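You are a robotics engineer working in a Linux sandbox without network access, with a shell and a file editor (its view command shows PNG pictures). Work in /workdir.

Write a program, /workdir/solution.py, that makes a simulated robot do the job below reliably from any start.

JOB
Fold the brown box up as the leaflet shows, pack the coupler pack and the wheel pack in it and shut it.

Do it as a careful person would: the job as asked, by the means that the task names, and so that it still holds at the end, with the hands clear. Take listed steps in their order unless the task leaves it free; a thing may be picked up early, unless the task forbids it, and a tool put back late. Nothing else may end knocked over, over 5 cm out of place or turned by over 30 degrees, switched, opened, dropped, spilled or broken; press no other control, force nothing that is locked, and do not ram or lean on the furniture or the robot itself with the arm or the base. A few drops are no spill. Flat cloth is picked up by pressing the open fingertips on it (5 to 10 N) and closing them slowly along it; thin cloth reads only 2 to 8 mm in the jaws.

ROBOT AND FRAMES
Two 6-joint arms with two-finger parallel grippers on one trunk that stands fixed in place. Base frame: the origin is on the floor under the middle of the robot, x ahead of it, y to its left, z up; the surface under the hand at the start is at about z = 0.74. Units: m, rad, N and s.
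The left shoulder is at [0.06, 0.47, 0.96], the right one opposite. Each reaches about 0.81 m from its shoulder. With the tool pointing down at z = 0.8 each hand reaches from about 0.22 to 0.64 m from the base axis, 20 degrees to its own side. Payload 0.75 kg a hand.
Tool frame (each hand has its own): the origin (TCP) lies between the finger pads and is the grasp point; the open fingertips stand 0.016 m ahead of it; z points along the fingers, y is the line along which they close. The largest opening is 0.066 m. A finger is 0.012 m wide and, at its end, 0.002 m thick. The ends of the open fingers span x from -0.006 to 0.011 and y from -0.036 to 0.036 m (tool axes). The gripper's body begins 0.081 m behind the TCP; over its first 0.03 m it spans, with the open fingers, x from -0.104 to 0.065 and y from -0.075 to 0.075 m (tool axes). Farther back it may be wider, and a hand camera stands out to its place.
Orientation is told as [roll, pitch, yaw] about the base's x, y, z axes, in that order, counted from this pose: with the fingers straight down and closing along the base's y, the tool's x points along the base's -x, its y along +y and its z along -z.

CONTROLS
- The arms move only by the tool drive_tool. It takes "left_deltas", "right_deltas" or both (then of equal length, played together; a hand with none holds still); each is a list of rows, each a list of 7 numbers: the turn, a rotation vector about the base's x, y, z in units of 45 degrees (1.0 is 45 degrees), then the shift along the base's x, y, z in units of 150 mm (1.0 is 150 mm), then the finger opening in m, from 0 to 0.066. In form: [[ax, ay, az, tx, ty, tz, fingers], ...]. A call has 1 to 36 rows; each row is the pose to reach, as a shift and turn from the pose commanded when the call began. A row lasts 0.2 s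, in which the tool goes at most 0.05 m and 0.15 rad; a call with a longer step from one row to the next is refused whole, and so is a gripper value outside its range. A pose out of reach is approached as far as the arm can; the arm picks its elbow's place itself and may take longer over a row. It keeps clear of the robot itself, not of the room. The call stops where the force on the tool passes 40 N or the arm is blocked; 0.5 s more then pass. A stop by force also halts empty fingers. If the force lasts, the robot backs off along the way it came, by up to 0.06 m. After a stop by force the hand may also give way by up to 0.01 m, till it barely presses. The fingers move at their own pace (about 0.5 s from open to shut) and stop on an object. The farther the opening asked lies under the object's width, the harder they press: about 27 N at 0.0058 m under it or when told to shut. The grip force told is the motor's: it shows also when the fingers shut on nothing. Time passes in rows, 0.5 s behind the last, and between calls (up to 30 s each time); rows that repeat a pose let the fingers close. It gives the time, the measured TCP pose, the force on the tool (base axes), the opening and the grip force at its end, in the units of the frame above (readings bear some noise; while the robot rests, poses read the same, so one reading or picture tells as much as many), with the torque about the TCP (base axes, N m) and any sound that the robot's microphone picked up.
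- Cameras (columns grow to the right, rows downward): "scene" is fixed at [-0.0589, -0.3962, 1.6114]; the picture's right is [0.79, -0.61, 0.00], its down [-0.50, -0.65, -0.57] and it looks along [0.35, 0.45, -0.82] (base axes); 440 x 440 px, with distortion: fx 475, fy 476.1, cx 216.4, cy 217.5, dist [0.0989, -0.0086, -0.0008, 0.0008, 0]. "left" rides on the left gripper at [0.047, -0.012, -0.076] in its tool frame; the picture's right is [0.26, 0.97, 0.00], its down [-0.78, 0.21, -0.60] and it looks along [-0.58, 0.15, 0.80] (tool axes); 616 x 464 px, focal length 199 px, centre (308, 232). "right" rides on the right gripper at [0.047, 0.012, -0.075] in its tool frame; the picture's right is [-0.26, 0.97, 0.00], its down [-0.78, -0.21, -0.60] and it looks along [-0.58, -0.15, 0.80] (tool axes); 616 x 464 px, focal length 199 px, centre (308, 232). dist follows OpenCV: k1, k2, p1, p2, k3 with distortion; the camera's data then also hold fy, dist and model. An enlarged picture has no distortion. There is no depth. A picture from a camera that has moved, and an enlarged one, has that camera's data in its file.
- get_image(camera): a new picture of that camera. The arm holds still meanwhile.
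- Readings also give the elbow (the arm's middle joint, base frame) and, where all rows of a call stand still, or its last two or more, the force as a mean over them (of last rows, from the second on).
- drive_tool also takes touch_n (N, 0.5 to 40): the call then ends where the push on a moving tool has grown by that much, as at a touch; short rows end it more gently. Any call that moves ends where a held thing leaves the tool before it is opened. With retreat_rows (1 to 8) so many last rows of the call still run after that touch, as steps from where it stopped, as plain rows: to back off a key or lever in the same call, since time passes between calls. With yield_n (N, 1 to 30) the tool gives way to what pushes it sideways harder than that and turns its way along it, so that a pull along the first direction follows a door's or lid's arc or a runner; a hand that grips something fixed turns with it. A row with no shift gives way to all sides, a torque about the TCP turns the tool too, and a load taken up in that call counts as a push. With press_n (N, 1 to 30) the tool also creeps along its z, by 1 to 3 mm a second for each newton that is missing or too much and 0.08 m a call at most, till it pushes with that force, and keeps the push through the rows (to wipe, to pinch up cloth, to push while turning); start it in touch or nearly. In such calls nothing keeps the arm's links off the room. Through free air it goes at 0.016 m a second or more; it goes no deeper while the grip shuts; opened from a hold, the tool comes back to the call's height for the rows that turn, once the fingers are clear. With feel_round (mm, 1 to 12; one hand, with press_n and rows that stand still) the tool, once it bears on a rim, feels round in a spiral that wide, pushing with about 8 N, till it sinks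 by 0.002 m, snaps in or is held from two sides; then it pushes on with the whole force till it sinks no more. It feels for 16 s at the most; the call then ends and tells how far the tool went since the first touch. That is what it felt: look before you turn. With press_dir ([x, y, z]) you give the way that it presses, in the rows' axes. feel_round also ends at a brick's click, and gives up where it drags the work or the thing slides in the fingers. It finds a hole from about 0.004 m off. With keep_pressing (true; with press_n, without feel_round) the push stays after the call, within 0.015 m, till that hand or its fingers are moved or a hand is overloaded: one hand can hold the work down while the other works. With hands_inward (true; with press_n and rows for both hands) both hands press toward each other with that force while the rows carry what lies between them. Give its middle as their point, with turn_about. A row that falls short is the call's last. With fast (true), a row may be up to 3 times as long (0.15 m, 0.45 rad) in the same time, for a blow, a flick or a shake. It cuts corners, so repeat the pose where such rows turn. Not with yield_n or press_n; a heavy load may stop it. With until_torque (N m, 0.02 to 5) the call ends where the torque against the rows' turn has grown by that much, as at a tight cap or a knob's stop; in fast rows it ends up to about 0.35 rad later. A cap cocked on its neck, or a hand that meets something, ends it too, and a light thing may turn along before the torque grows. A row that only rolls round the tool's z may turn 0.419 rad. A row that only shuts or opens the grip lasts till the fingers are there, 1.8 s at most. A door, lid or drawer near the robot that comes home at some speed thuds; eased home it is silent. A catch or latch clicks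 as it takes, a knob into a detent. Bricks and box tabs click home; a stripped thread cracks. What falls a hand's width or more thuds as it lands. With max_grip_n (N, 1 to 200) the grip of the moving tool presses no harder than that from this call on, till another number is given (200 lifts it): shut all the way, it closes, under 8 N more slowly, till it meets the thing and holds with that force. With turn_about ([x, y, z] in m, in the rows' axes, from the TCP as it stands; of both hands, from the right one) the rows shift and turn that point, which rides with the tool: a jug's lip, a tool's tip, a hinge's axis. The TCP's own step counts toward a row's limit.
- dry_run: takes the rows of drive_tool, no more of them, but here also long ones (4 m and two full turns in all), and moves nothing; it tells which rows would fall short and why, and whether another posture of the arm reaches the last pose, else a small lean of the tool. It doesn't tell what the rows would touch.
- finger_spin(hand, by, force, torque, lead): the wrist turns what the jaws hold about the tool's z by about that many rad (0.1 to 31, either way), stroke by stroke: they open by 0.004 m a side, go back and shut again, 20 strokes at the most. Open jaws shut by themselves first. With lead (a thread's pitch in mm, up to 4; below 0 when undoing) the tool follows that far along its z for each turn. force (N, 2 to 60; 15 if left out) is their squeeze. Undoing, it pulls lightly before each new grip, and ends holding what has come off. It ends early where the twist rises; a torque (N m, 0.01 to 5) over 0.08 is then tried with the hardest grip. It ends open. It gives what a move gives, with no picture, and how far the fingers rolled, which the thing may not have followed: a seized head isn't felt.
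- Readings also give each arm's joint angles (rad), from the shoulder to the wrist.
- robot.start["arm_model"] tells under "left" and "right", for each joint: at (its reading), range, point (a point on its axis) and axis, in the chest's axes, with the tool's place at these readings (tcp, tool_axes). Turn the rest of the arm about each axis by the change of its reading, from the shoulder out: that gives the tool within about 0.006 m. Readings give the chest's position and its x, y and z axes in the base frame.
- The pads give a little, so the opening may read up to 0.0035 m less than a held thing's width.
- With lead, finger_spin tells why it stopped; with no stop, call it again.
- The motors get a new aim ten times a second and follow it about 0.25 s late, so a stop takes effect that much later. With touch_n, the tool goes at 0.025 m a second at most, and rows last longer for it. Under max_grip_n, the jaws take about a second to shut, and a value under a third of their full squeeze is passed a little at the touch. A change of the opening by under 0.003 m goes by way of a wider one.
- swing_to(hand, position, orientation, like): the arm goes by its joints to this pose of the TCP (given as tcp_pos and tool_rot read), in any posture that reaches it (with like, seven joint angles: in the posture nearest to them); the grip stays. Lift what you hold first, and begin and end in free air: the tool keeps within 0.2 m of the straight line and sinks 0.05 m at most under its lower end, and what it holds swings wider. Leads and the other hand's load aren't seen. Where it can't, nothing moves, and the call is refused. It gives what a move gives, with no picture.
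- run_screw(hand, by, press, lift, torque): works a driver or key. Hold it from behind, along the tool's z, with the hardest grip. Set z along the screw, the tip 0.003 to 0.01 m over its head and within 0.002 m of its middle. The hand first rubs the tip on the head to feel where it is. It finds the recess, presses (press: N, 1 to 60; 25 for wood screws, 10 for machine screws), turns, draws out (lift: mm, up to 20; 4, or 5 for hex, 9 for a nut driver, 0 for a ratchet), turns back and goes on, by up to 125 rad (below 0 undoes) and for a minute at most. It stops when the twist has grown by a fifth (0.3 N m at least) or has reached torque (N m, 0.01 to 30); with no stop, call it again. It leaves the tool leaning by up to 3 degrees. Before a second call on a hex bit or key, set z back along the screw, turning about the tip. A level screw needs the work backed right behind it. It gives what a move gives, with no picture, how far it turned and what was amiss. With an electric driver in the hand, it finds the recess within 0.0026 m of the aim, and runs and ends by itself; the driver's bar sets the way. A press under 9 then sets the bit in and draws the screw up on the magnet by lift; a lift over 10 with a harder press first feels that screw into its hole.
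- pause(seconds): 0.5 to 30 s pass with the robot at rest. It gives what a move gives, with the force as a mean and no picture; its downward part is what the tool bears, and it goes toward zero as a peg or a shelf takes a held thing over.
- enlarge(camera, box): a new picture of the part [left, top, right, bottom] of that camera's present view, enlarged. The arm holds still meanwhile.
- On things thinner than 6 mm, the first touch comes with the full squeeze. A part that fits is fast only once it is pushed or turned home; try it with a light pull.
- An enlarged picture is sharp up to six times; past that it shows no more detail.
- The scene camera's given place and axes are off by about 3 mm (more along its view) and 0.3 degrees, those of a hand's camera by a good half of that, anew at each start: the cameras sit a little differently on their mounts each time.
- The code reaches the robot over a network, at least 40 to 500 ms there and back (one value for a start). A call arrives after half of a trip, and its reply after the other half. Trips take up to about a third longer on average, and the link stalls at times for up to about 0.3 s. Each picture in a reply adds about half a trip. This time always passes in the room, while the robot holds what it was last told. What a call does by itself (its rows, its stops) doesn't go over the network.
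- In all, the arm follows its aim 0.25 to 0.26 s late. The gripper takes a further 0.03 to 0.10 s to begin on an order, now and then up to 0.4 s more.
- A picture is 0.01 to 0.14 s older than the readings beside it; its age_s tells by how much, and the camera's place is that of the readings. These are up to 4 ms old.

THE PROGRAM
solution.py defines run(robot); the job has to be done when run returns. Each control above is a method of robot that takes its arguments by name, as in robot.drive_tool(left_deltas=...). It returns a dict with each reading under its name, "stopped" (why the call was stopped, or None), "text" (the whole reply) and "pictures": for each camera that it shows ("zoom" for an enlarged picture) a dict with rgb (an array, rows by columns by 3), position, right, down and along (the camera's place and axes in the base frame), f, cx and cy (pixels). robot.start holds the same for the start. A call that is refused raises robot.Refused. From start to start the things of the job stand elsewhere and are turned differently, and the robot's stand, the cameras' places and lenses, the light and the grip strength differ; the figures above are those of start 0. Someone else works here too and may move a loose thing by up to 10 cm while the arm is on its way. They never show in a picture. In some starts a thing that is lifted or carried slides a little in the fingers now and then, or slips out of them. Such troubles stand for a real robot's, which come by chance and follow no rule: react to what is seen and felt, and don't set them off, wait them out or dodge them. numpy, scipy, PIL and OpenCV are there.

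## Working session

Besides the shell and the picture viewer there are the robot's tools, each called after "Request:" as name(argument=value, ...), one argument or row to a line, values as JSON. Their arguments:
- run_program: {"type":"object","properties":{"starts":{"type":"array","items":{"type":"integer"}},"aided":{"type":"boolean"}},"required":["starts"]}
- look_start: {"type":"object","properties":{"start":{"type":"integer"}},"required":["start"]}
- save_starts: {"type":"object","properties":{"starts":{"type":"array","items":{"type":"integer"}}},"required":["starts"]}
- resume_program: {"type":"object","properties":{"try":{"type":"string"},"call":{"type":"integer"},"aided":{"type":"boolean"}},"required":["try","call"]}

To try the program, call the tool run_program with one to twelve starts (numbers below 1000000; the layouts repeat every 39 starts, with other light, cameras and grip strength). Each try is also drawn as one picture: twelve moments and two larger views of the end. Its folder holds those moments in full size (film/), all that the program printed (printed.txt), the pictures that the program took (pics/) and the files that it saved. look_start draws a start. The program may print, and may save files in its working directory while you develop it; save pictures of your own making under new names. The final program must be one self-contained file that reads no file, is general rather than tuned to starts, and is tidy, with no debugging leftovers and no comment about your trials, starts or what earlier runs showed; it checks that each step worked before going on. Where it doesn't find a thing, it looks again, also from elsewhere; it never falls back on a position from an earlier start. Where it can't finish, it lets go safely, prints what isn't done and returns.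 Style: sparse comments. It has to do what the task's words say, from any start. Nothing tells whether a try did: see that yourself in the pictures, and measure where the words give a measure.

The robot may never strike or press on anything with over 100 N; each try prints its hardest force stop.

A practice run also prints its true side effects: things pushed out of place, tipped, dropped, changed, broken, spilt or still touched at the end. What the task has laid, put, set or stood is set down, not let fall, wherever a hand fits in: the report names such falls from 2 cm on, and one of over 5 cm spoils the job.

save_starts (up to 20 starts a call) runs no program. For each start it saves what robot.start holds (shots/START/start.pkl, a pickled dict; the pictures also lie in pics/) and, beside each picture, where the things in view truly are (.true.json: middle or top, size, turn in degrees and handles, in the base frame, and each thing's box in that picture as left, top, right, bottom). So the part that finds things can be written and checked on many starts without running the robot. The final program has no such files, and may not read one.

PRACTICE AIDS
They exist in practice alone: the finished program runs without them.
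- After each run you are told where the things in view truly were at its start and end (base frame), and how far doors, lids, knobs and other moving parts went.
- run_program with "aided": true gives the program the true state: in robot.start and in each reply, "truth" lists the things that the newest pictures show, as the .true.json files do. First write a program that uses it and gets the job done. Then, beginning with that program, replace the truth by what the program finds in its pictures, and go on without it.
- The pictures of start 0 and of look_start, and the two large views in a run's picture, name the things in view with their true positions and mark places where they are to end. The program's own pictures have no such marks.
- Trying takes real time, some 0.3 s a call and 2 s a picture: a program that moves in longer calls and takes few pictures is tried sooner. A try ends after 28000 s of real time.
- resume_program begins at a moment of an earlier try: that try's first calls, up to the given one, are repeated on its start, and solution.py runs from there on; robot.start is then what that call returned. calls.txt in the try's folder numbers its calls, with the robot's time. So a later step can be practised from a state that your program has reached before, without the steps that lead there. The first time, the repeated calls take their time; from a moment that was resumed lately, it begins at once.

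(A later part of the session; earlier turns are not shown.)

View /workdir/dev/a.png

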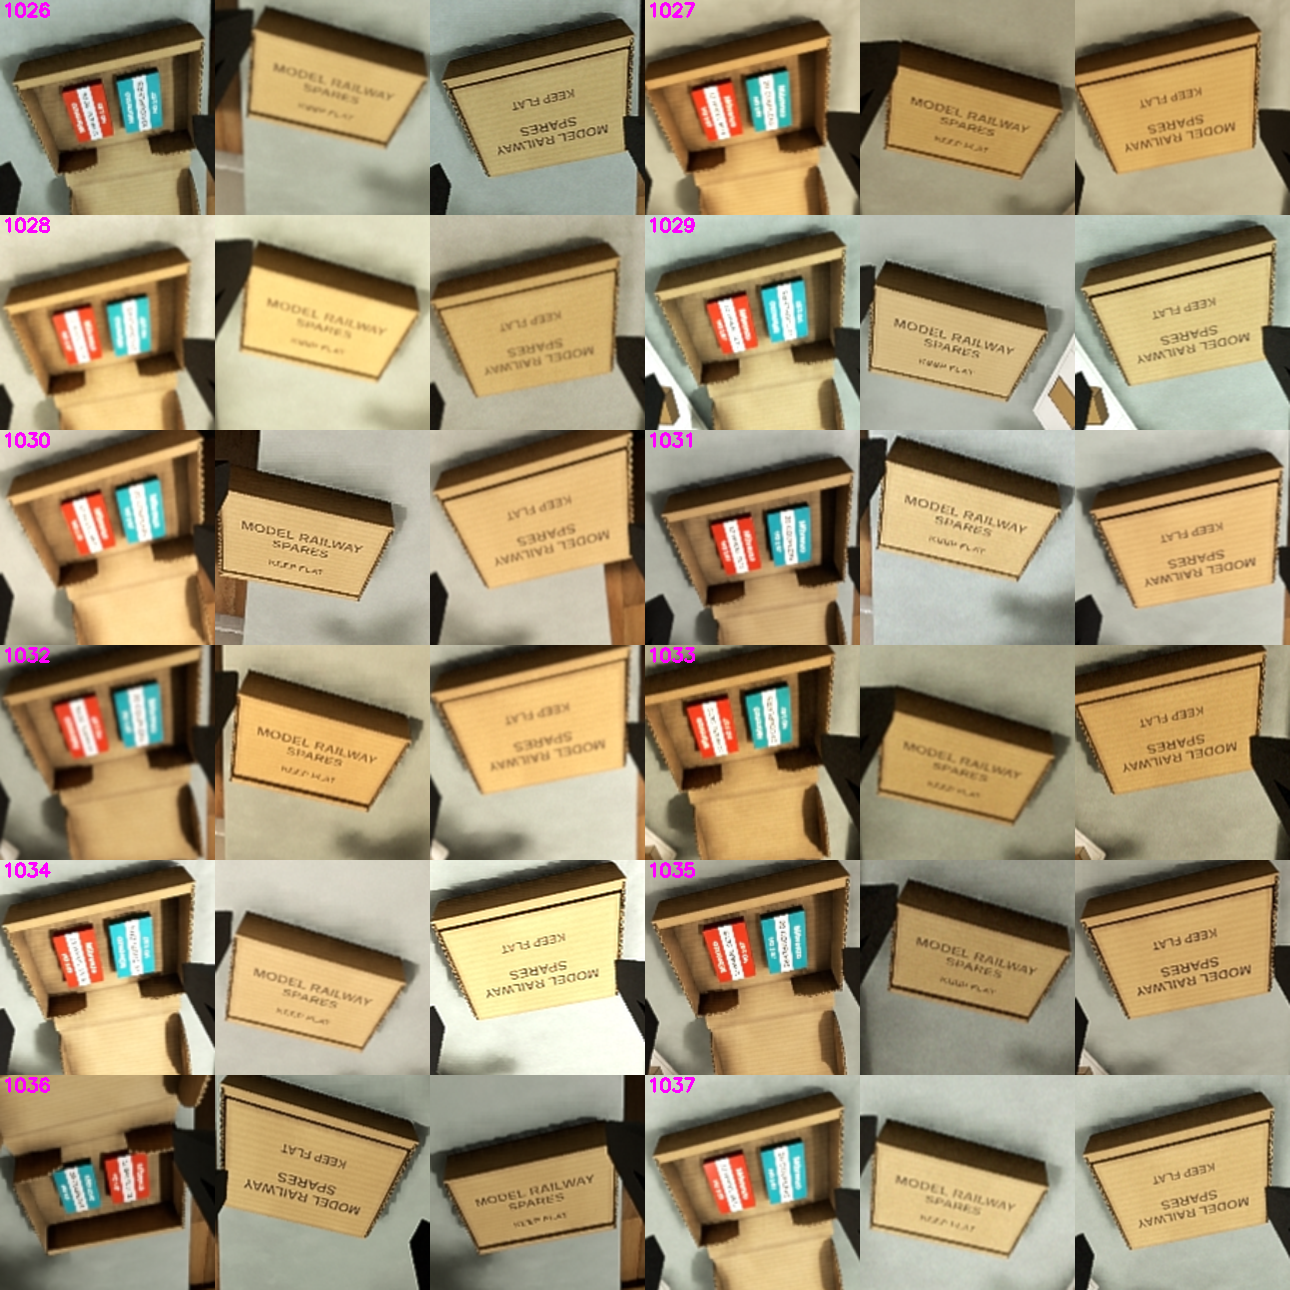

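```bash
cd /workdir && sed -n 1,480p solution.py
```

```text
"""Fold the brown box as the leaflet shows, pack the two packs in it and shut it."""
import re
from contextlib import suppress
from itertools import product

import cv2
import numpy as np
from scipy.optimize import least_squares
from scipy.spatial.transform import Rotation

SIDES = ('left', 'right')
SIGN = {'left': 1.0, 'right': -1.0}
X, Y, Z = np.eye(3)
DOWN = np.diag([-1.0, 1.0, -1.0])
MM = 1e-3
OPEN = 0.066
TABLE = 0.74
rad, deg, norm = np.radians, np.degrees, np.linalg.norm

# The arms: links, joint limits, and how far the joints give under weight, friction and load.
AXES = (Z, Y, Y, Z, Y, Z)
LINKS = np.array([[0, 0, 0], [0.0595, 0, 0.3], [0, 0, 0.2], [0, 0, 0.1], [0, 0, 0.1048], [0, 0, 0.095]])
UPPER, FORE, HAND, KINK = np.hypot(0.0595, 0.3), 0.3, 0.1998, np.arctan2(0.0595, 0.3)
LOW = np.array([-3.0, -1.75, 0.52, -3.0, -1.78, -3.0])
HIGH = np.array([3.0, 1.2, 2.95, 3.0, 2.15, 3.0])
TIP = np.array([0.004, 0, 0.016])
SAG = np.array([0, 3.95, 2.5, 5.0, 10.0, 0]) * 1e-3
STICK = np.array([3.0, 7.0, 4.0, 4.5, 4.5, 3.0]) * 1e-3
STICK_LOAD = np.array([0, 1.9, 1.6, 0, 3.5, 0]) * 1e-3
SOFT = np.array([6.0, 3.8, 4.4, 25.0, 25.0, 25.0]) * 1e-3

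# What is calibrated for each arm: joint offsets, joint flex, the shoulder's shift and the camera's turn.
OFFSET, FLEX, SHIFT, SQUINT = slice(0, 6), slice(6, 12), slice(12, 15), slice(15, 18)
NOMINAL = np.eye(18)[8] * 0.004
SPREAD = np.array([15, 10, 15, 50, 35, 50, 1, 1, 2, 4, 3, 1, 5, 5, 2, 3, 3, 3]) * 1e-3


class Trouble(Exception):
    pass


def turn(axis, a):
    x, y, z = axis
    K = np.array([[0, -z, y], [z, 0, -x], [-y, x, 0]])
    return np.eye(3) + np.sin(a) * K + (1 - np.cos(a)) * K @ K


def exp(v):
    a = norm(v)
    return turn(np.asarray(v) / a, a) if a > 1e-12 else np.eye(3)


def log(R):
    return Rotation.from_matrix(R).as_rotvec()


def wrap(a):
    return (a + np.pi) % (2 * np.pi) - np.pi


def aim(heading, lean, roll=0.0):
    """Tool axes for fingers leaning from straight down toward a heading; degrees."""
    return turn(Z, rad(heading)) @ turn(Y, rad(-lean)) @ turn(Z, rad(roll)) @ DOWN


def shoulder(side):
    return np.array([0.06, 0.47 * SIGN[side], 0.96])


def chain(side, q):
    p, R, points, axes = shoulder(side), np.eye(3), [], []
    for axis, a, link in zip(AXES, q, LINKS):
        points.append(p)
        axes.append(R @ axis)
        R = R @ turn(axis, a)
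        p = p + R @ link
    return p, R, np.array(points), np.array(axes)


def gravity(side, q):
    _, R, P, A = chain(side, q)
    mass = np.array([0, 0.8, 0.32, 0.41, 0.12, 0.65])
    at = np.array([P[0], (P[1] + 2 * P[2]) / 3, *(P[2:5] + P[3:]) / 2, P[5] - 0.01 * R[:, 0]])
    lever = np.cumsum((mass[:, None] * at)[::-1], 0)[::-1] - np.cumsum(mass[::-1])[::-1, None] * P
    return 9.81 * (A[:, 1] * lever[:, 0] - A[:, 0] * lever[:, 1])


def postures(side, p, R):
    w = p - HAND * R[:, 2] - shoulder(side)
    c = (w @ w - UPPER ** 2 - FORE ** 2) / (2 * UPPER * FORE)
    if abs(c) > 1:
        return []
    bend = np.arccos(c)
    waist = np.arctan2(w[1], w[0])
    lift = np.arctan2(np.hypot(w[0], w[1]), w[2]) - np.arctan2(FORE * np.sin(bend), UPPER + FORE * c)
    M = (turn(Z, waist) @ turn(Y, lift + bend)).T @ R
    a, b, c = np.arctan2(M[1, 2], M[0, 2]), np.arccos(np.clip(M[2, 2], -1, 1)), np.arctan2(M[2, 1], -M[2, 0])
    wrists = (a, b, c), (wrap(a + np.pi), -b, wrap(c + np.pi))
    both = [np.array([waist, lift - KINK, bend + KINK, *wrist]) for wrist in wrists]
    return [q for q in both if np.all(q > LOW) and np.all(q < HIGH)]


class Arm:
    """One arm: its calibration, what it was last told, and the rows queued for it."""

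    def __init__(self, side, reply):
        self.side = side
        self.model, self.mount = NOMINAL, np.zeros(3)
        self.read(reply)
        self.rest()
        self.told, self.way = (self.q, OPEN), np.zeros(6)
        self.forget()

    def rest(self):
        """At the start and after a stop, the command is the one that keeps the arm where it is."""
        self.sent = chain(self.side, self.q - 0.8 * SAG * gravity(self.side, self.q))[:2]

    def forget(self):
        self.told = self.goal, self.grip = self.q, self.told[1]
        self.rows, self.force = [], np.zeros(3)

    def read(self, reply):
        m = -SIGN[self.side]
        self.q = np.delete(reply[self.side + '_joint angles'], 2) * [m, 1, 1, m, 1, m]
        self.width = reply[self.side + '_width']

    def carries(self):
        return self.told[1] == 0 and self.width > 12 * MM

    def unread(self, q):
        return self.model[OFFSET] + self.model[FLEX] * gravity(self.side, q)

    def pose(self, q=None):
        """True place of the point between the fingertips, and the tool's axes."""
        q = self.q if q is None else q
        p, R = chain(self.side, q + self.unread(q))[:2]
        return p + self.model[SHIFT] + R @ TIP, R

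    def trim(self):
        """After a free move: what is left over shows how far the command is from where it was thought."""
        (p, R), (p0, R0) = chain(self.side, self.q)[:2], chain(self.side, self.goal)[:2]
        share = 0.5 if norm(p - p0) < 0.008 else 1.0
        self.sent = self.sent[0] + share * (p - p0), exp(share * log(R @ R0.T)) @ self.sent[1]

    def options(self, p, R):
        return [q - self.unread(q) for q in postures(self.side, p - R @ TIP - self.model[SHIFT], R)]

    def solve(self, p, R, bend=0):
        found = [q for q in self.options(p, R) if q[4] * bend >= 0]
        if not found:
            raise Trouble(f'the {self.side} hand cannot reach {np.round(p, 3)}')
        return min(found, key=lambda q: norm(q - self.goal))

    def add(self, q):
        self.rows.append((q, self.grip, self.force))
        self.goal = q

    def hold(self, n=1, grip=None, force=None):
        self.grip = self.grip if grip is None else grip
        self.force = self.force if force is None else np.array(force, float)
        for _ in range(n):
            self.add(self.goal)
        return self

    def line(self, p, R, step):
        p0, R0 = self.pose(self.goal)
        spin = np.zeros(3) if R is None else log(R @ R0.T)
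        n = int(max(norm(p - p0) / step, norm(spin) / 0.12)) + 1
        for t in np.arange(1, n + 1) / n:
            self.add(self.solve(p0 + (p - p0) * t, exp(spin * t) @ R0))
        return self

    def swing(self, p, R):
        q0, q1 = self.goal, self.solve(p, R, 1)
        n = int(np.max(abs(q1 - q0) / [0.07, 0.07, 0.09, 0.2, 0.12, 0.25])) + 1
        for t in np.arange(1, n + 1) / n:
            self.add(q0 + (q1 - q0) * t)
        return self

    def orders(self):
        """Poses to command for the queued rows, led by the joints' sag and friction."""
        out, last = [], self.told[0]
        for q, grip, force in self.rows:
            self.way = np.clip(self.way + (q - last) / 0.002, -1, 1)
            last = q
            g = gravity(self.side, q)
            p, R, P, A = chain(self.side, q)
            push = SOFT * (np.cross(A, p + R @ TIP - P) @ force)
            out.append((*chain(self.side, q - SAG * g + self.way * (STICK + STICK_LOAD * abs(g)) + push)[:2], grip))
        self.rows = []
        return out


def in_short_steps(last, rows):
    out = []
    for row in rows:
        moves = [(new[0] - old[0], log(new[1] @ old[1].T)) for new, old in zip(row, last)]
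        n = int(max(max(norm(d) / 0.049, norm(w) / 0.148) for d, w in moves)) + 1
        for t in np.arange(1, n + 1) / n:
            out.append([(old[0] + d * t, exp(w * t) @ old[1], new[2]) for (d, w), old, new in zip(moves, last, row)])
        last = row
    return out


class Rig:
    def __init__(self, robot):
        self.robot = robot
        self.arms = [Arm(s, robot.start) for s in SIDES]
        self.clicks = 0

    def call(self, name, **args):
        reply = getattr(self.robot, name)(**args)
        self.clicks += reply['text'].count('click')
        if 'left_tcp_pos' in reply:
            for arm in self.arms:
                arm.read(reply)
        return reply

    def sync(self):
        n = max(len(arm.rows) for arm in self.arms)
        for arm in self.arms:
            arm.hold(n - len(arm.rows))

    def go(self):
        """Play the queued rows of both arms; False if they were stopped, other than by card shifting in the jaws."""
        self.sync()
        carrying = any(arm.carries() for arm in self.arms)
        rows, slips = list(zip(*[arm.orders() for arm in self.arms])), 0
        while rows:
            rows, args = in_short_steps([arm.sent for arm in self.arms], rows), {}
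            for arm, part in zip(self.arms, zip(*rows[:36])):
                p0, R0 = arm.sent
                args[arm.side + '_deltas'] = [np.r_[log(R @ R0.T) / rad(45), (p - p0) / 0.15, grip].tolist()
                                              for p, R, grip in part]
                arm.sent, arm.told = part[-1][:2], (arm.goal, part[-1][2])
            reply, played = self.call('drive_tool', **args), 36
            if reply['stopped'] or 'out of reach' in reply['text']:
                for arm in self.arms:
                    arm.rest()
                slip, slips = re.search(r'row (\d+).*left the tool', reply['text']), slips + 1
                if not slip or slips > 5 or carrying:
                    for arm in self.arms:
                        arm.forget()
                    return False
                played = int(slip[1]) - 1
            rows = rows[played:]
        return True


# The blank's creases, in mm from the middle of its floor.
SIDE_U, EAR_V, FRONT_V, BACK_V, LID_V, WING_U, FLAP_V = 96.6, 65.7, -69.2, 69.1, 120.1, 92.0, 248.1


def both_halves(half):
    return half + [(-u, v) for u, v in half[::-1]]


def cut_blank():
    """name: (parent, point on the crease, outward direction, outline); mm, v toward the lid."""
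    panels = {
        'floor': (None, (0, BACK_V), (0, -1), both_halves([(SIDE_U, FRONT_V), (SIDE_U, BACK_V)])),
        'front': ('floor', (0, FRONT_V), (0, -1), both_halves([(97.5, -120.2), (97.5, FRONT_V)])),
        'top': ('front', (0, -120.2), (0, -1), both_halves([(93.2, -126.9), (93.5, -120.2)])),
        'inner': ('top', (0, -126.9), (0, -1),
                  both_halves([(37, -174), (37, -177), (70, -177), (70, -174), (91, -174), (93.2, -126.9)])),
        'back': (None, (0, BACK_V), (0, 1), both_halves([(96.3, BACK_V), (96.3, LID_V)])),
        'lid': ('back', (0, LID_V), (0, 1), both_halves([(WING_U, LID_V), (WING_U, FLAP_V)])),
        'flap': ('lid', (0, FLAP_V), (0, 1), both_halves([(86.5, FLAP_V), (75, 290)])),
    }
    for s, name in ((1, 'far'), (-1, 'near')):
        def flip(points, e=1):
            return [(s * u, e * v) for u, v in points][::s * e]
        panels[name + ' side'] = ('floor', (s * SIDE_U, 0), (s, 0),
                                  flip([(SIDE_U, -EAR_V), (146.8, -EAR_V), (146.8, EAR_V), (SIDE_U, EAR_V)]))
        for e, end in ((-1, ' front ear'), (1, ' back ear')):
            panels[name + end] = (name + ' side', (0, e * EAR_V), (0, e),
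                                  flip([(99.5, EAR_V), (145, EAR_V), (145, 104), (135.5, 124), (99.5, 124)], e))
        wing = [(WING_U, 127), (104, 131), (118, 144), (134.5, 173), (134.5, 224), (WING_U, 241)]
        panels[name + ' wing'] = ('lid', (s * WING_U, 0), (s, 0), flip(wing))
    return panels


PANELS = cut_blank()
CORNERS = [np.array([(*p, z) for p in panel[3] for z in (0, 3)]) * MM for panel in PANELS.values()]
FLANK = {1: 'far', -1: 'near'}


class Box:
    """Where the box lies and how far each crease is bent. Its u axis always points away from the robot."""

    def __init__(self, x, y, yaw, mirror):
        self.place, self.mirror = np.array([x, y, yaw], float), mirror
        self.angle = dict.fromkeys(PANELS, 0.0)

    def axes(self):
        return turn(Z, self.place[2]) * [1, self.mirror, 1]

    def world(self, p):
        return np.asarray(p) * MM @ self.axes().T + [*self.place[:2], TABLE]

    def local(self, p):
        return (np.asarray(p) - [*self.place[:2], TABLE]) @ self.axes() / MM

    def tool(self, R):
        return self.axes() @ R * [1, self.mirror, 1]

    def frames(self, bent=()):
        out, angle = {None: (np.eye(3), np.zeros(3))}, {**self.angle, **dict(bent)}
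        for name, (parent, at, way, _) in PANELS.items():
            R0, t0 = out[parent]
            R, at = turn((way[1], -way[0], 0), rad(angle[name])), np.array([*at, 1.5])
            out[name] = R0 @ R, t0 + R0 @ (at - R @ at)
        return out

    def placed(self):
        R, t = zip(*list(self.frames().values())[1:])
        return self.axes() @ R, self.world(t)

    def slabs(self):
        return [corners @ R.T + t for corners, R, t in zip(CORNERS, *self.placed())]

    def moved(self, place, bent=()):
        box = Box(*place, self.mirror)
        box.angle = {**self.angle, **dict(bent)}
        return box

    def top(self):
        return (max(slab[:, 2].max() for slab in self.slabs()) - TABLE) / MM

    def clasp(self, name, spot, heading, roll, bent=()):
        """The pose of a hand that has a panel between its jaws; spot and heading as on the flat blank."""
        R, t = self.frames(bent)[name]
        return R @ [*spot, 1.5] + t, R @ aim(heading, 90, roll)


class Hand:
    """An arm steered in the box's frame, in mm."""

    def __init__(self, arm, box):
        self.arm, self.box = arm, box

    def pose(self, planned=False):
        p, R = self.arm.pose(self.arm.goal if planned else None)
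        return self.box.local(p), self.box.axes().T @ R * [1, self.box.mirror, 1]

    def error(self):
        return self.pose()[0] - self.pose(True)[0]

    def follows(self, path):
        """Whether the arm can pass through these poses without changing posture."""
        try:
            q = np.array([self.arm.solve(self.box.world(p), self.box.tool(R), 1) for p, R in path])
        except Trouble:
            return False
        return np.all(abs(np.diff(q, axis=0)) < 3) and np.all(abs(q[:, 5]) < 2.85)

    def hold(self, n=1, grip=None, force=None):
        grip = grip if grip is None else min(grip * MM, OPEN)
        self.arm.hold(n, grip, force if force is None else self.box.axes() @ force)
        return self

    def line(self, p, R=None, step=20, grip=None, force=None):
        self.hold(0, grip, force)
        self.arm.line(self.box.world(p), R if R is None else self.box.tool(R), step * MM)
        return self

    def shift(self, by, **how):
        return self.line(self.pose(True)[0] + by, **how)

    def trace(self, path, **how):
        for p, R in path:
            self.line(p, R, **how)
        return self

    def back(self, by):
        return self.shift(-by * self.pose(True)[1][:, 2])

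    def rise(self, z=85):
        p = self.hold(0, force=(0, 0, 0)).pose(True)[0]
        with suppress(Trouble):
            if p[2] < z - 3:
                self.line([p[0], p[1], z])
        return self

    def over(self, p, R, grip=None, z=85):
        """Travel above the work to a point over p."""
        self.rise(z).hold(0, grip)
        self.arm.swing(self.box.world([p[0], p[1], max(z, p[2])]), self.box.tool(R))
        return self

    def press(self, p, R, force=18, grip=0):
        p = np.array(p, float)
        return self.over(p, R, grip).line(p + 10 * Z).line(p, step=4).hold(1, force=-force * Z)

    def landed(self):
        """Take the place at which the fingers came to rest as the planned one; tells the difference."""
        by = self.error()
        self.arm.goal = self.arm.solve(self.arm.pose()[0], self.arm.pose(self.arm.goal)[1])
        self.arm.told = self.arm.goal, self.arm.grip
        return by


def sample_blank():
    """Points along all panel edges with their directions, and a map of the flat blank with one panel number per mm."""
    rim, label = [], np.full((520, 320), -1, np.int16)
    for k, (_, _, _, outline) in enumerate(PANELS.values()):
        outline = np.array(outline, float)
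        cv2.fillPoly(label, [np.int32(np.round(outline + LABEL_ORIGIN))], k)
        sense = np.sign(cv2.contourArea(np.float32(outline), True))
        for a, b in zip(outline, np.roll(outline, -1, 0)):
            n, along = int(norm(b - a) / 6), sense * (b - a) / norm(b - a)
            rim += [(k, *(a + (b - a) * (i + 0.5) / n), 1.5, *along, 0) for i in range(n) if n > 1]
    rim = np.array(rim)
    return rim[:, 0].astype(int), rim[:, 1:4], rim[:, 4:], label


def carried_by(name):
    return [NAMES.index(name)] + [k for child in NAMES if PANELS[child][0] == name for k in carried_by(child)]


NAMES, LABEL_ORIGIN = list(PANELS), np.array([160, 200])
RIM_PANEL, RIM_POINT, RIM_ALONG, LABEL = sample_blank()
CELL = 0.005
CUBOID = np.array(list(product((-0.5, 0.5), repeat=3))) * [75, 50, 17]
COMPASS = np.array([turn(Z, a)[:2, 0] for a in rad(np.arange(0, 360, 15))]).T
GROUND = np.dstack([*np.meshgrid(np.arange(0.05, 0.85, CELL), np.arange(-0.7, 0.7, CELL)), np.full((280, 160), TABLE)])
PLAY = np.array([0.6e-3] * 3 + [3e-3] * 3)
# Each open fingertip: about where its camera sees it, which way it points there, and its place in the tool frame.
FINGERTIPS = {'left': [((243, 172), (0.85, -0.53), (8.4, -33.3, 12)), ((378, 208), (-0.55, -0.83), (7.8, 32.6, 12))],
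              'right': [((373, 172), (-0.85, -0.53), (7.5, 34.0, 12)), ((238, 208), (0.55, -0.83), (6.7, -33.0, 12))]}


def unit(v):
    return v / norm(v, axis=-1, keepdims=True)


def dot(a, b):
    return np.sum(a * b, -1)


def ramp(x, low, high):
    return np.clip((x - low) / (high - low), 0, 1)


def read(image, pixels):
    values = cv2.remap(image, np.float32(pixels).reshape(len(pixels), -1, 2), None, cv2.INTER_LINEAR)
    return values.reshape(pixels.shape[:-1] + image.shape[2:])


class View:
    """A picture, its camera's place and colour maps; `card` is 1 on card, -1 off it and 0 where it is too dark."""

    def __init__(self, picture, arm=None):
        self.rgb, self.f, self.centre = picture['rgb'], picture['f'], np.array([picture['cx'], picture['cy']]) - 0.5
        if 'dist' in picture:
            cx, cy = self.centre
            lens, ideal = [np.array([[self.f, 0, cx], [0, fy, cy], [0, 0, 1]]) for fy in (picture['fy'], self.f)]
            self.rgb = cv2.undistort(self.rgb, lens, np.array(picture['dist'], float), None, ideal)
        self.given = np.array(picture['position']), exp(log(np.c_[picture['right'], picture['down'], picture['along']]))
        self.arm, self.play = arm, np.zeros(6)
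        if arm:
            self.q = arm.q
            p, R = chain(arm.side, arm.q)[:2]
            self.given = R.T @ (self.given[0] - p), R.T @ self.given[1]
        self.seat()
        rgb = cv2.GaussianBlur(np.float32(self.rgb), (0, 0), 0.8) + 1
        r, g, b = cv2.split(rgb)
        grey = rgb[(g > 70) & (g < 245) & (r < 1.35 * b)]
        cast = np.median(grey / grey[:, 1:2], 0) if len(grey) else np.ones(3, np.float32)
        unclipped = np.maximum(r, g * (1 + 0.14 * ramp(r, 240, 254)))
        self.light, self.brown = np.maximum(r, g), unclipped - 1.22 * cast[0] / cast[2] * b
        self.card = ramp(self.brown, 6, 16) * (g > 0.42 * r) - ramp(self.brown, 0, -10) * ramp(g, 50, 75)
        r, g, b = cv2.split(rgb / cast)
        self.packs = {'wheel pack': ramp(r - 1.2 * g, 10, 25) * (abs(g - b) < 0.25 * (r - b)),
                      'coupler pack': ramp(np.minimum(g, b) - 1.1 * r, 6, 16) * (b < 1.5 * g)}

    def seat(self):
        eye, axes = self.given
        if self.arm:
            p, R = self.arm.pose(self.q)
```

Request:
run_program(
  starts=[1038,1039,1040,1041,1042,1043,1044,1045,1046,1047,1048,1049],
  aided=false,
)

```text
start 1038: the program ran to its end; ended at 683 s after 247 calls; force stops 0; side effects: none; picture: runs/071_start1038/film.png
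truly, at the start (base frame, m): brown box middle [0.36, -0.1, 0.741], turned 8.0 degrees; coupler pack middle [0.402, 0.307, 0.748], turned -130.0 degrees; brown box inside top [0.36, -0.098, 0.743], turned 8.0 degrees; wheel pack middle [0.426, -0.444, 0.748], turned -49.0 degrees; brown box lid middle [0.334, 0.083, 0.741], turned to -0.0 degrees (shut 90.0, open 0.0); brown box inner wall middle [0.381, -0.25, 0.741], turned to -0.0 degrees (shut 90.0, open 0.0); brown box back wall middle [0.347, -0.006, 0.741], turned to -0.0 degrees (shut 90.0, open 0.0); brown box lid flap middle [0.322, 0.167, 0.741], turned to 0.0 degrees (shut 90.0, open 0.0); brown box wall top middle [0.377, -0.222, 0.741], turned to -0.0 degrees (shut 90.0, open 0.0); brown box right lid wing middle [0.443, 0.101, 0.741], turned to 0.0 degrees (shut 90.0, open 0.0); brown box front wall middle [0.373, -0.194, 0.741], turned to -0.0 degrees (shut 90.0, open 0.0); brown box left lid wing middle [0.223, 0.07, 0.741], turned to 0.0 degrees (shut 90.0, open 0.0); brown box right back ear middle [0.467, 0.011, 0.741], turned to 0.0 degrees (shut 90.0, open 0.0); brown box left back ear middle [0.226, -0.024, 0.741], turned to 0.0 degrees (shut 90.0, open 0.0); brown box right front ear middle [0.494, -0.177, 0.741], turned to -0.0 degrees (shut 90.0, open 0.0); brown box left front ear middle [0.253, -0.211, 0.741], turned to -0.0 degrees (shut 90.0, open 0.0)
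truly, at the end (base frame, m): brown box wall top middle [0.362, -0.08, 0.793], turned to 89.1 degrees (shut 90.0, open 0.0); brown box front wall middle [0.362, -0.083, 0.767], turned to 89.4 degrees (shut 90.0, open 0.0); brown box inner wall middle [0.362, -0.076, 0.768], turned to 90.1 degrees (shut 90.0, open 0.0); brown box lid flap middle [0.362, -0.072, 0.768], turned to 86.1 degrees (shut 90.0, open 0.0); brown box lid middle [0.366, -0.007, 0.791], turned to 93.7 degrees (shut 90.0, open 0.0); brown box left lid wing middle [0.274, -0.004, 0.772], turned to 90.0 degrees (shut 90.0, open 0.0); brown box left side middle [0.269, -0.009, 0.767], turned to 90.0 degrees (shut 90.0, open 0.0); brown box right side middle [0.462, -0.019, 0.767], turned to 90.0 degrees (shut 90.0, open 0.0); brown box back wall middle [0.369, 0.056, 0.767], turned to 87.6 degrees (shut 90.0, open 0.0); box leaflet middle [0.664, -0.097, 0.873], turned -86.0 degrees
truly, parts that move: brown box lid turns from 90 (shut) to 0 (open) degrees: -0 at the start, -2.7 to 93.7 on the way, 93.7 at the end; brown box inner wall turns from 90 (shut) to 0 (open) degrees: -0 at the start, -0 to 109.7 on the way, 90.1 at the end; brown box back wall turns from 90 (shut) to 0 (open) degrees: -0 at the start, -3.7 to 90.5 on the way, 87.6 at the end; brown box lid flap turns from 90 (shut) to 0 (open) degrees: 0 at the start, -31.5 to 118.5 on the way, 86.1 at the end; brown box wall top turns from 90 (shut) to 0 (open) degrees: -0 at the start, -0.1 to 98 on the way, 89.1 at the end; brown box right lid wing turns from 90 (shut) to 0 (open) degrees: 0 at the start, 0 to 154.2 on the way, 90.4 at the end; brown box front wall turns from 90 (shut) to 0 (open) degrees: -0 at the start, -4.1 to 90.5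 on the way, 89.4 at the end; brown box left lid wing turns from 90 (shut) to 0 (open) degrees: 0 at the start, 0 to 153.4 on the way, 90 at the end
The box is folded, packed and shut.

start 1039: the program ran to its end; ended at 88 s after 62 calls; force stops 0; side effects: none; picture: runs/071_start1039/film.png
truly, at the start (base frame, m): brown box middle [0.342, -0.017, 0.741], turned -11.0 degrees; coupler pack middle [0.325, 0.496, 0.748], turned 76.0 degrees; brown box inside top [0.343, -0.015, 0.743], turned -11.0 degrees; wheel pack middle [0.455, -0.334, 0.748], turned 162.0 degrees; brown box front wall middle [0.323, -0.11, 0.741], turned to -0.0 degrees (shut 90.0, open 0.0); brown box lid middle [0.379, 0.164, 0.741], turned to -0.0 degrees (shut 90.0, open 0.0); brown box wall top middle [0.318, -0.138, 0.741], turned to -0.0 degrees (shut 90.0, open 0.0); brown box inner wall middle [0.312, -0.166, 0.741], turned to -0.0 degrees (shut 90.0, open 0.0); brown box back wall middle [0.361, 0.076, 0.741], turned to -0.0 degrees (shut 90.0, open 0.0); brown box lid flap middle [0.395, 0.247, 0.741], turned to 0.0 degrees (shut 90.0, open 0.0); brown box right lid wing middle [0.488, 0.145, 0.741], turned to 0.0 degrees (shut 90.0, open 0.0); brown box right front ear middle [0.443, -0.134, 0.741], turned to -0.0 degrees (shut 90.0, open 0.0); brown box left lid wing middle [0.27, 0.189, 0.741], turned to 0.0 degrees (shut 90.0, open 0.0); brown box left front ear middle [0.204, -0.086, 0.741], turned to -0.0 degrees (shut 90.0, open 0.0); brown box right side middle [0.462, -0.041, 0.741], turned to 0.0 degrees (shut 90.0, open 0.0); brown box right back ear middle [0.48, 0.051, 0.741], turned to 0.0 degrees (shut 90.0, open 0.0)
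truly, at the end (base frame, m): brown box middle [0.342, -0.017, 0.741], turned -11.0 degrees; coupler pack middle [0.325, 0.496, 0.748], turned 76.0 degrees; brown box inside top [0.343, -0.015, 0.743], turned -11.0 degrees; wheel pack middle [0.455, -0.334, 0.748], turned 162.0 degrees; brown box lid flap middle [0.395, 0.247, 0.741], turned to 0.0 degrees (shut 90.0, open 0.0); brown box left lid wing middle [0.27, 0.189, 0.741], turned to 0.0 degrees (shut 90.0, open 0.0); blue lead middle [0.551, -0.482, 0.743]; brown box inner wall middle [0.312, -0.166, 0.741], turned to -0.0 degrees (shut 90.0, open 0.0); brown box lid middle [0.379, 0.164, 0.741], turned to -0.0 degrees (shut 90.0, open 0.0); brown box wall top middle [0.318, -0.138, 0.741], turned to -0.0 degrees (shut 90.0, open 0.0); brown box right front ear middle [0.443, -0.134, 0.741], turned to -0.0 degrees (shut 90.0, open 0.0); purple lead middle [0.551, -0.588, 0.743]; brown box front wall middle [0.323, -0.11, 0.741], turned to -0.0 degrees (shut 90.0, open 0.0)
truly, parts that move: brown box front wall turns from 90 (shut) to 0 (open) degrees: -0 at the start, -0 to -0 on the way, -0 at the end; brown box lid turns from 90 (shut) to 0 (open) degrees: -0 at the start, -0 to -0 on the way, -0 at the end; brown box wall top turns from 90 (shut) to 0 (open) degrees: -0 at the start, -0 to -0 on the way, -0 at the end; brown box inner wall turns from 90 (shut) to 0 (open) degrees: -0 at the start, -0 to -0 on the way, -0 at the end; brown box back wall turns from 90 (shut) to 0 (open) degrees: -0 at the start, -0 to -0 on the way, -0 at the end; brown box lid flap turns from 90 (shut) to 0 (open) degrees: 0 at the start, 0 to 0 on the way, 0 at the end; brown box right lid wing turns from 90 (shut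) to 0 (open) degrees: 0 at the start, 0 to 0 on the way, 0 at the end; brown box right front ear turns from 90 (shut) to 0 (open) degrees: -0 at the start, -0 to -0 on the way, -0 at the end
Stopped: the blank was not found. Not done: finding the things, folding up the sides, turning in the ears, locking the front wall, folding the lid, packing, shutting the box.

start 1040: the program ran to its end; ended at 819 s after 276 calls; force stops 0; side effects: none; picture: runs/071_start1040/film.png
truly, at the start (base frame, m): brown box middle [0.319, -0.12, 0.741], turned -24.0 degrees; coupler pack middle [0.394, 0.269, 0.748], turned 142.0 degrees; brown box inside top [0.32, -0.118, 0.743], turned -24.0 degrees; wheel pack middle [0.344, -0.409, 0.748], turned -171.0 degrees; brown box right front ear middle [0.391, -0.257, 0.741], turned to -0.0 degrees (shut 90.0, open 0.0); brown box inner wall middle [0.257, -0.258, 0.741], turned to -0.0 degrees (shut 90.0, open 0.0); brown box wall top middle [0.268, -0.233, 0.741], turned to -0.0 degrees (shut 90.0, open 0.0); brown box left lid wing middle [0.295, 0.097, 0.741], turned to 0.0 degrees (shut 90.0, open 0.0); brown box front wall middle [0.28, -0.206, 0.741], turned to -0.0 degrees (shut 90.0, open 0.0); brown box left back ear middle [0.247, 0.016, 0.741], turned to 0.0 degrees (shut 90.0, open 0.0); brown box right side middle [0.431, -0.17, 0.741], turned to 0.0 degrees (shut 90.0, open 0.0); brown box lid middle [0.395, 0.048, 0.741], turned to -0.0 degrees (shut 90.0, open 0.0); brown box back wall middle [0.358, -0.034, 0.741], turned to -0.0 degrees (shut 90.0, open 0.0); brown box left side middle [0.208, -0.07, 0.741], turned to 0.0 degrees (shut 90.0, open 0.0); brown box lid flap middle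 [0.43, 0.125, 0.741], turned to 0.0 degrees (shut 90.0, open 0.0); blue lead middle [0.501, -0.582, 0.743]
truly, at the end (base frame, m): brown box wall top middle [0.36, -0.09, 0.793], turned to 89.2 degrees (shut 90.0, open 0.0); brown box lid flap middle [0.36, -0.081, 0.77], turned to 86.8 degrees (shut 90.0, open 0.0); brown box front wall middle [0.36, -0.093, 0.767], turned to 89.4 degrees (shut 90.0, open 0.0); brown box inner wall middle [0.36, -0.086, 0.768], turned to 90.0 degrees (shut 90.0, open 0.0); brown box lid middle [0.365, -0.017, 0.792], turned to 92.9 degrees (shut 90.0, open 0.0); brown box left lid wing middle [0.273, -0.013, 0.773], turned to 89.4 degrees (shut 90.0, open 0.0); brown box right side middle [0.461, -0.031, 0.767], turned to 89.9 degrees (shut 90.0, open 0.0); brown box left side middle [0.268, -0.017, 0.767], turned to 89.8 degrees (shut 90.0, open 0.0); brown box back wall middle [0.369, 0.046, 0.767], turned to 87.5 degrees (shut 90.0, open 0.0); box leaflet middle [0.661, -0.066, 0.873], turned -92.0 degrees
truly, parts that move: brown box right front ear turns from 90 (shut) to 0 (open) degrees: -0 at the start, -72.5 to 142.7 on the way, 89.6 at the end; brown box inner wall turns from 90 (shut) to 0 (open) degrees: -0 at the start, -0.1 to 110.1 on the way, 90 at the end; brown box wall top turns from 90 (shut) to 0 (open) degrees: -0 at the start, -0 to 97.3 on the way, 89.2 at the end; brown box left lid wing turns from 90 (shut) to 0 (open) degrees: 0 at the start, 0 to 152.3 on the way, 89.4 at the end; brown box front wall turns from 90 (shut) to 0 (open) degrees: -0 at the start, -4.1 to 90.5 on the way, 89.4 at the end; brown box left back ear turns from 90 (shut) to 0 (open) degrees: 0 at the start, -59.6 to 150.3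 on the way, 89.5 at the end; brown box right side turns from 90 (shut) to 0 (open) degrees: 0 at the start, 0 to 159.1 on the way, 89.9 at the end; brown box lid turns from 90 (shut) to 0 (open) degrees: -0 at the start, -5.7 to 93.2 on the way, 92.9 at the end
While trying to pack the wheel pack: a hand was stopped on its way.
The box is folded, packed and shut.

start 1041: the program ran to its end; ended at 728 s after 233 calls; force stops 0; side effects: none; picture: runs/071_start1041/film.png
truly, at the start (base frame, m): brown box middle [0.342, -0.014, 0.741], turned -13.0 degrees; coupler pack middle [0.588, 0.349, 0.748], turned -150.0 degrees; brown box inside top [0.342, -0.012, 0.743], turned -13.0 degrees; wheel pack middle [0.475, -0.424, 0.748], turned -88.0 degrees; brown box wall top middle [0.314, -0.134, 0.741], turned to -0.0 degrees (shut 90.0, open 0.0); brown box inner wall middle [0.308, -0.162, 0.741], turned to -0.0 degrees (shut 90.0, open 0.0); brown box front wall middle [0.32, -0.106, 0.741], turned to -0.0 degrees (shut 90.0, open 0.0); brown box back wall middle [0.363, 0.079, 0.741], turned to -0.0 degrees (shut 90.0, open 0.0); brown box lid middle [0.383, 0.166, 0.741], turned to -0.0 degrees (shut 90.0, open 0.0); brown box right front ear middle [0.439, -0.133, 0.741], turned to -0.0 degrees (shut 90.0, open 0.0); brown box left back ear middle [0.244, 0.105, 0.741], turned to 0.0 degrees (shut 90.0, open 0.0); brown box left lid wing middle [0.275, 0.194, 0.741], turned to 0.0 degrees (shut 90.0, open 0.0); brown box left front ear middle [0.201, -0.079, 0.741], turned to -0.0 degrees (shut 90.0, open 0.0); brown box lid flap middle [0.401, 0.249, 0.741], turned to 0.0 degrees (shut 90.0, open 0.0); brown box right side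 middle [0.461, -0.041, 0.741], turned to 0.0 degrees (shut 90.0, open 0.0); brown box left side middle [0.222, 0.014, 0.741], turned to 0.0 degrees (shut 90.0, open 0.0)
truly, at the end (base frame, m): brown box wall top middle [0.36, -0.085, 0.793], turned to 90.4 degrees (shut 90.0, open 0.0); brown box front wall middle [0.36, -0.088, 0.767], turned to 89.4 degrees (shut 90.0, open 0.0); brown box lid flap middle [0.361, -0.077, 0.769], turned to 86.4 degrees (shut 90.0, open 0.0); brown box inner wall middle [0.36, -0.081, 0.767], turned to 88.8 degrees (shut 90.0, open 0.0); brown box lid middle [0.365, -0.012, 0.791], turned to 93.3 degrees (shut 90.0, open 0.0); brown box left lid wing middle [0.273, -0.009, 0.772], turned to 89.7 degrees (shut 90.0, open 0.0); brown box right side middle [0.461, -0.025, 0.767], turned to 90.0 degrees (shut 90.0, open 0.0); brown box back wall middle [0.369, 0.051, 0.767], turned to 87.6 degrees (shut 90.0, open 0.0); brown box left side middle [0.268, -0.013, 0.767], turned to 90.0 degrees (shut 90.0, open 0.0); box leaflet middle [0.705, 0.01, 0.873], turned -80.0 degrees
truly, parts that move: brown box wall top turns from 90 (shut) to 0 (open) degrees: -0 at the start, -0.1 to 97.2 on the way, 90.4 at the end; brown box inner wall turns from 90 (shut) to 0 (open) degrees: -0 at the start, -0.1 to 109.8 on the way, 88.8 at the end; brown box front wall turns from 90 (shut) to 0 (open) degrees: -0 at the start, -3.9 to 90.6 on the way, 89.4 at the end; brown box back wall turns from 90 (shut) to 0 (open) degrees: -0 at the start, -3.5 to 90.5 on the way, 87.6 at the end; brown box lid turns from 90 (shut) to 0 (open) degrees: -0 at the start, -5.4 to 93.3 on the way, 93.3 at the end; brown box right front ear turns from 90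 (shut) to 0 (open) degrees: -0 at the start, -70.8 to 142.1 on the way, 89.6 at the end; brown box left back ear turns from 90 (shut) to 0 (open) degrees: 0 at the start, -66.3 to 150.1 on the way, 90.1 at the end; brown box left lid wing turns from 90 (shut) to 0 (open) degrees: 0 at the start, 0 to 152.2 on the way, 89.7 at the end
The box is folded, packed and shut.

start 1042: the program ran to its end; ended at 700 s after 256 calls; force stops 0; side effects: none; picture: runs/071_start1042/film.png
truly, at the start (base frame, m): brown box middle [0.364, -0.066, 0.741], turned -36.0 degrees; coupler pack middle [0.565, 0.314, 0.748], turned -140.0 degrees; brown box inside top [0.364, -0.064, 0.743], turned -36.0 degrees; wheel pack middle [0.305, -0.354, 0.748], turned 49.0 degrees; brown box right front ear middle [0.407, -0.214, 0.741], turned to -0.0 degrees (shut 90.0, open 0.0); brown box left back ear middle [0.32, 0.082, 0.741], turned to 0.0 degrees (shut 90.0, open 0.0); brown box left side middle [0.264, 0.006, 0.741], turned to 0.0 degrees (shut 90.0, open 0.0); brown box wall top middle [0.291, -0.166, 0.741], turned to -0.0 degrees (shut 90.0, open 0.0); brown box inner wall middle [0.274, -0.189, 0.741], turned to -0.0 degrees (shut 90.0, open 0.0); brown box front wall middle [0.308, -0.143, 0.741], turned to -0.0 degrees (shut 90.0, open 0.0); brown box right side middle [0.463, -0.137, 0.741], turned to 0.0 degrees (shut 90.0, open 0.0); brown box left lid wing middle [0.383, 0.151, 0.741], turned to 0.0 degrees (shut 90.0, open 0.0); brown box back wall middle [0.419, 0.011, 0.741], turned to -0.0 degrees (shut 90.0, open 0.0); brown box left front ear middle [0.209, -0.071, 0.741], turned to -0.0 degrees (shut 90.0, open 0.0); brown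 box lid middle [0.471, 0.083, 0.741], turned to -0.0 degrees (shut 90.0, open 0.0); brown box right back ear middle [0.518, -0.061, 0.741], turned to 0.0 degrees (shut 90.0, open 0.0)
truly, at the end (base frame, m): brown box wall top middle [0.364, -0.083, 0.793], turned to 90.2 degrees (shut 90.0, open 0.0); brown box lid flap middle [0.365, -0.075, 0.77], turned to 86.8 degrees (shut 90.0, open 0.0); brown box front wall middle [0.364, -0.086, 0.767], turned to 89.4 degrees (shut 90.0, open 0.0); brown box inner wall middle [0.364, -0.079, 0.767], turned to 89.0 degrees (shut 90.0, open 0.0); brown box lid middle [0.366, -0.01, 0.792], turned to 92.9 degrees (shut 90.0, open 0.0); brown box left lid wing middle [0.274, -0.01, 0.773], turned to 89.9 degrees (shut 90.0, open 0.0); brown box left side middle [0.269, -0.015, 0.767], turned to 89.9 degrees (shut 90.0, open 0.0); brown box right side middle [0.462, -0.019, 0.767], turned to 89.9 degrees (shut 90.0, open 0.0); brown box back wall middle [0.368, 0.053, 0.767], turned to 87.5 degrees (shut 90.0, open 0.0); box leaflet middle [0.714, 0.01, 0.873], turned -82.0 degrees
truly, parts that move: brown box right front ear turns from 90 (shut) to 0 (open) degrees: -0 at the start, -70.7 to 141.7 on the way, 89.6 at the end; brown box left back ear turns from 90 (shut) to 0 (open) degrees: 0 at the start, -65.8 to 148.8 on the way, 89.5 at the end; brown box left side turns from 90 (shut) to 0 (open) degrees: 0 at the start, 0 to 157 on the way, 89.9 at the end; brown box wall top turns from 90 (shut) to 0 (open) degrees: -0 at the start, -0.1 to 97.3 on the way, 90.2 at the end; brown box inner wall turns from 90 (shut) to 0 (open) degrees: -0 at the start, -0 to 108.9 on the way, 89 at the end; brown box front wall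 turns from 90 (shut) to 0 (open) degrees: -0 at the start, -3 to 90.5 on the way, 89.4 at the end; brown box right side turns from 90 (shut) to 0 (open) degrees: 0 at the start, 0 to 158.6 on the way, 89.9 at the end; brown box left lid wing turns from 90 (shut) to 0 (open) degrees: 0 at the start, 0 to 152.8 on the way, 89.9 at the end
The box is folded, packed and shut.

start 1043: the program ran to its end; ended at 685 s after 231 calls; force stops 0; side effects: none; picture: runs/071_start1043/film.png
truly, at the start (base frame, m): brown box middle [0.436, -0.115, 0.741], turned 27.0 degrees; coupler pack middle [0.506, 0.355, 0.748], turned 27.0 degrees; brown box inside top [0.435, -0.113, 0.743], turned 27.0 degrees; wheel pack middle [0.392, -0.397, 0.748], turned 155.0 degrees; brown box lid flap middle [0.315, 0.126, 0.741], turned to -0.0 degrees (shut 90.0, open 0.0); brown box lid middle [0.353, 0.05, 0.741], turned to -0.0 degrees (shut 90.0, open 0.0); brown box left front ear middle [0.369, -0.254, 0.741], turned to -0.0 degrees (shut 90.0, open 0.0); brown box right lid wing middle [0.451, 0.103, 0.741], turned to 0.0 degrees (shut 90.0, open 0.0); brown box inner wall middle [0.504, -0.251, 0.741], turned to -0.0 degrees (shut 90.0, open 0.0); brown box wall top middle [0.491, -0.225, 0.741], turned to -0.0 degrees (shut 90.0, open 0.0); brown box front wall middle [0.478, -0.199, 0.741], turned to -0.0 degrees (shut 90.0, open 0.0); brown box left lid wing middle [0.253, 0.003, 0.741], turned to 0.0 degrees (shut 90.0, open 0.0); brown box back wall middle [0.393, -0.03, 0.741], turned to -0.0 degrees (shut 90.0, open 0.0); brown box left side middle [0.326, -0.169, 0.741], turned to 0.0 degrees (shut 90.0, open 0.0); brown box right back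 ear middle [0.503, 0.024, 0.741], turned to 0.0 degrees (shut 90.0, open 0.0); brown box left back ear middle [0.284, -0.085, 0.741], turned to 0.0 degrees (shut 90.0, open 0.0)
truly, at the end (base frame, m): brown box wall top middle [0.357, -0.084, 0.792], turned to 92.7 degrees (shut 90.0, open 0.0); brown box lid flap middle [0.358, -0.076, 0.77], turned to 86.7 degrees (shut 90.0, open 0.0); brown box front wall middle [0.357, -0.087, 0.767], turned to 89.5 degrees (shut 90.0, open 0.0); brown box inner wall middle [0.358, -0.08, 0.767], turned to 86.5 degrees (shut 90.0, open 0.0); brown box lid middle [0.362, -0.011, 0.792], turned to 93.0 degrees (shut 90.0, open 0.0); brown box right side middle [0.458, -0.024, 0.767], turned to 90.0 degrees (shut 90.0, open 0.0); brown box left side middle [0.265, -0.012, 0.767], turned to 90.0 degrees (shut 90.0, open 0.0); brown box back wall middle [0.366, 0.052, 0.767], turned to 87.5 degrees (shut 90.0, open 0.0); box leaflet middle [0.747, -0.012, 0.873], turned -85.0 degrees
truly, parts that move: brown box lid flap turns from 90 (shut) to 0 (open) degrees: -0 at the start, -29.3 to 121 on the way, 86.7 at the end; brown box lid turns from 90 (shut) to 0 (open) degrees: -0 at the start, -3.6 to 93.4 on the way, 93 at the end; brown box left front ear turns from 90 (shut) to 0 (open) degrees: -0 at the start, -64.4 to 142.3 on the way, 89.6 at the end; brown box right lid wing turns from 90 (shut) to 0 (open) degrees: 0 at the start, 0 to 153.6 on the way, 90 at the end; brown box inner wall turns from 90 (shut) to 0 (open) degrees: -0 at the start, -0 to 109.3 on the way, 86.5 at the end; brown box wall top turns from 90 (shut) to 0 (open) degrees: -0 at the start, -0 to 97.4 on the way, 92.7 at the end; brown box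 front wall turns from 90 (shut) to 0 (open) degrees: -0 at the start, -3.4 to 90.6 on the way, 89.5 at the end; brown box left lid wing turns from 90 (shut) to 0 (open) degrees: 0 at the start, 0 to 152.7 on the way, 89.7 at the end
The box is folded, packed and shut.

start 1044: the program ran to its end; ended at 670 s after 233 calls; force stops 0; side effects: none; picture: runs/071_start1044/film.png
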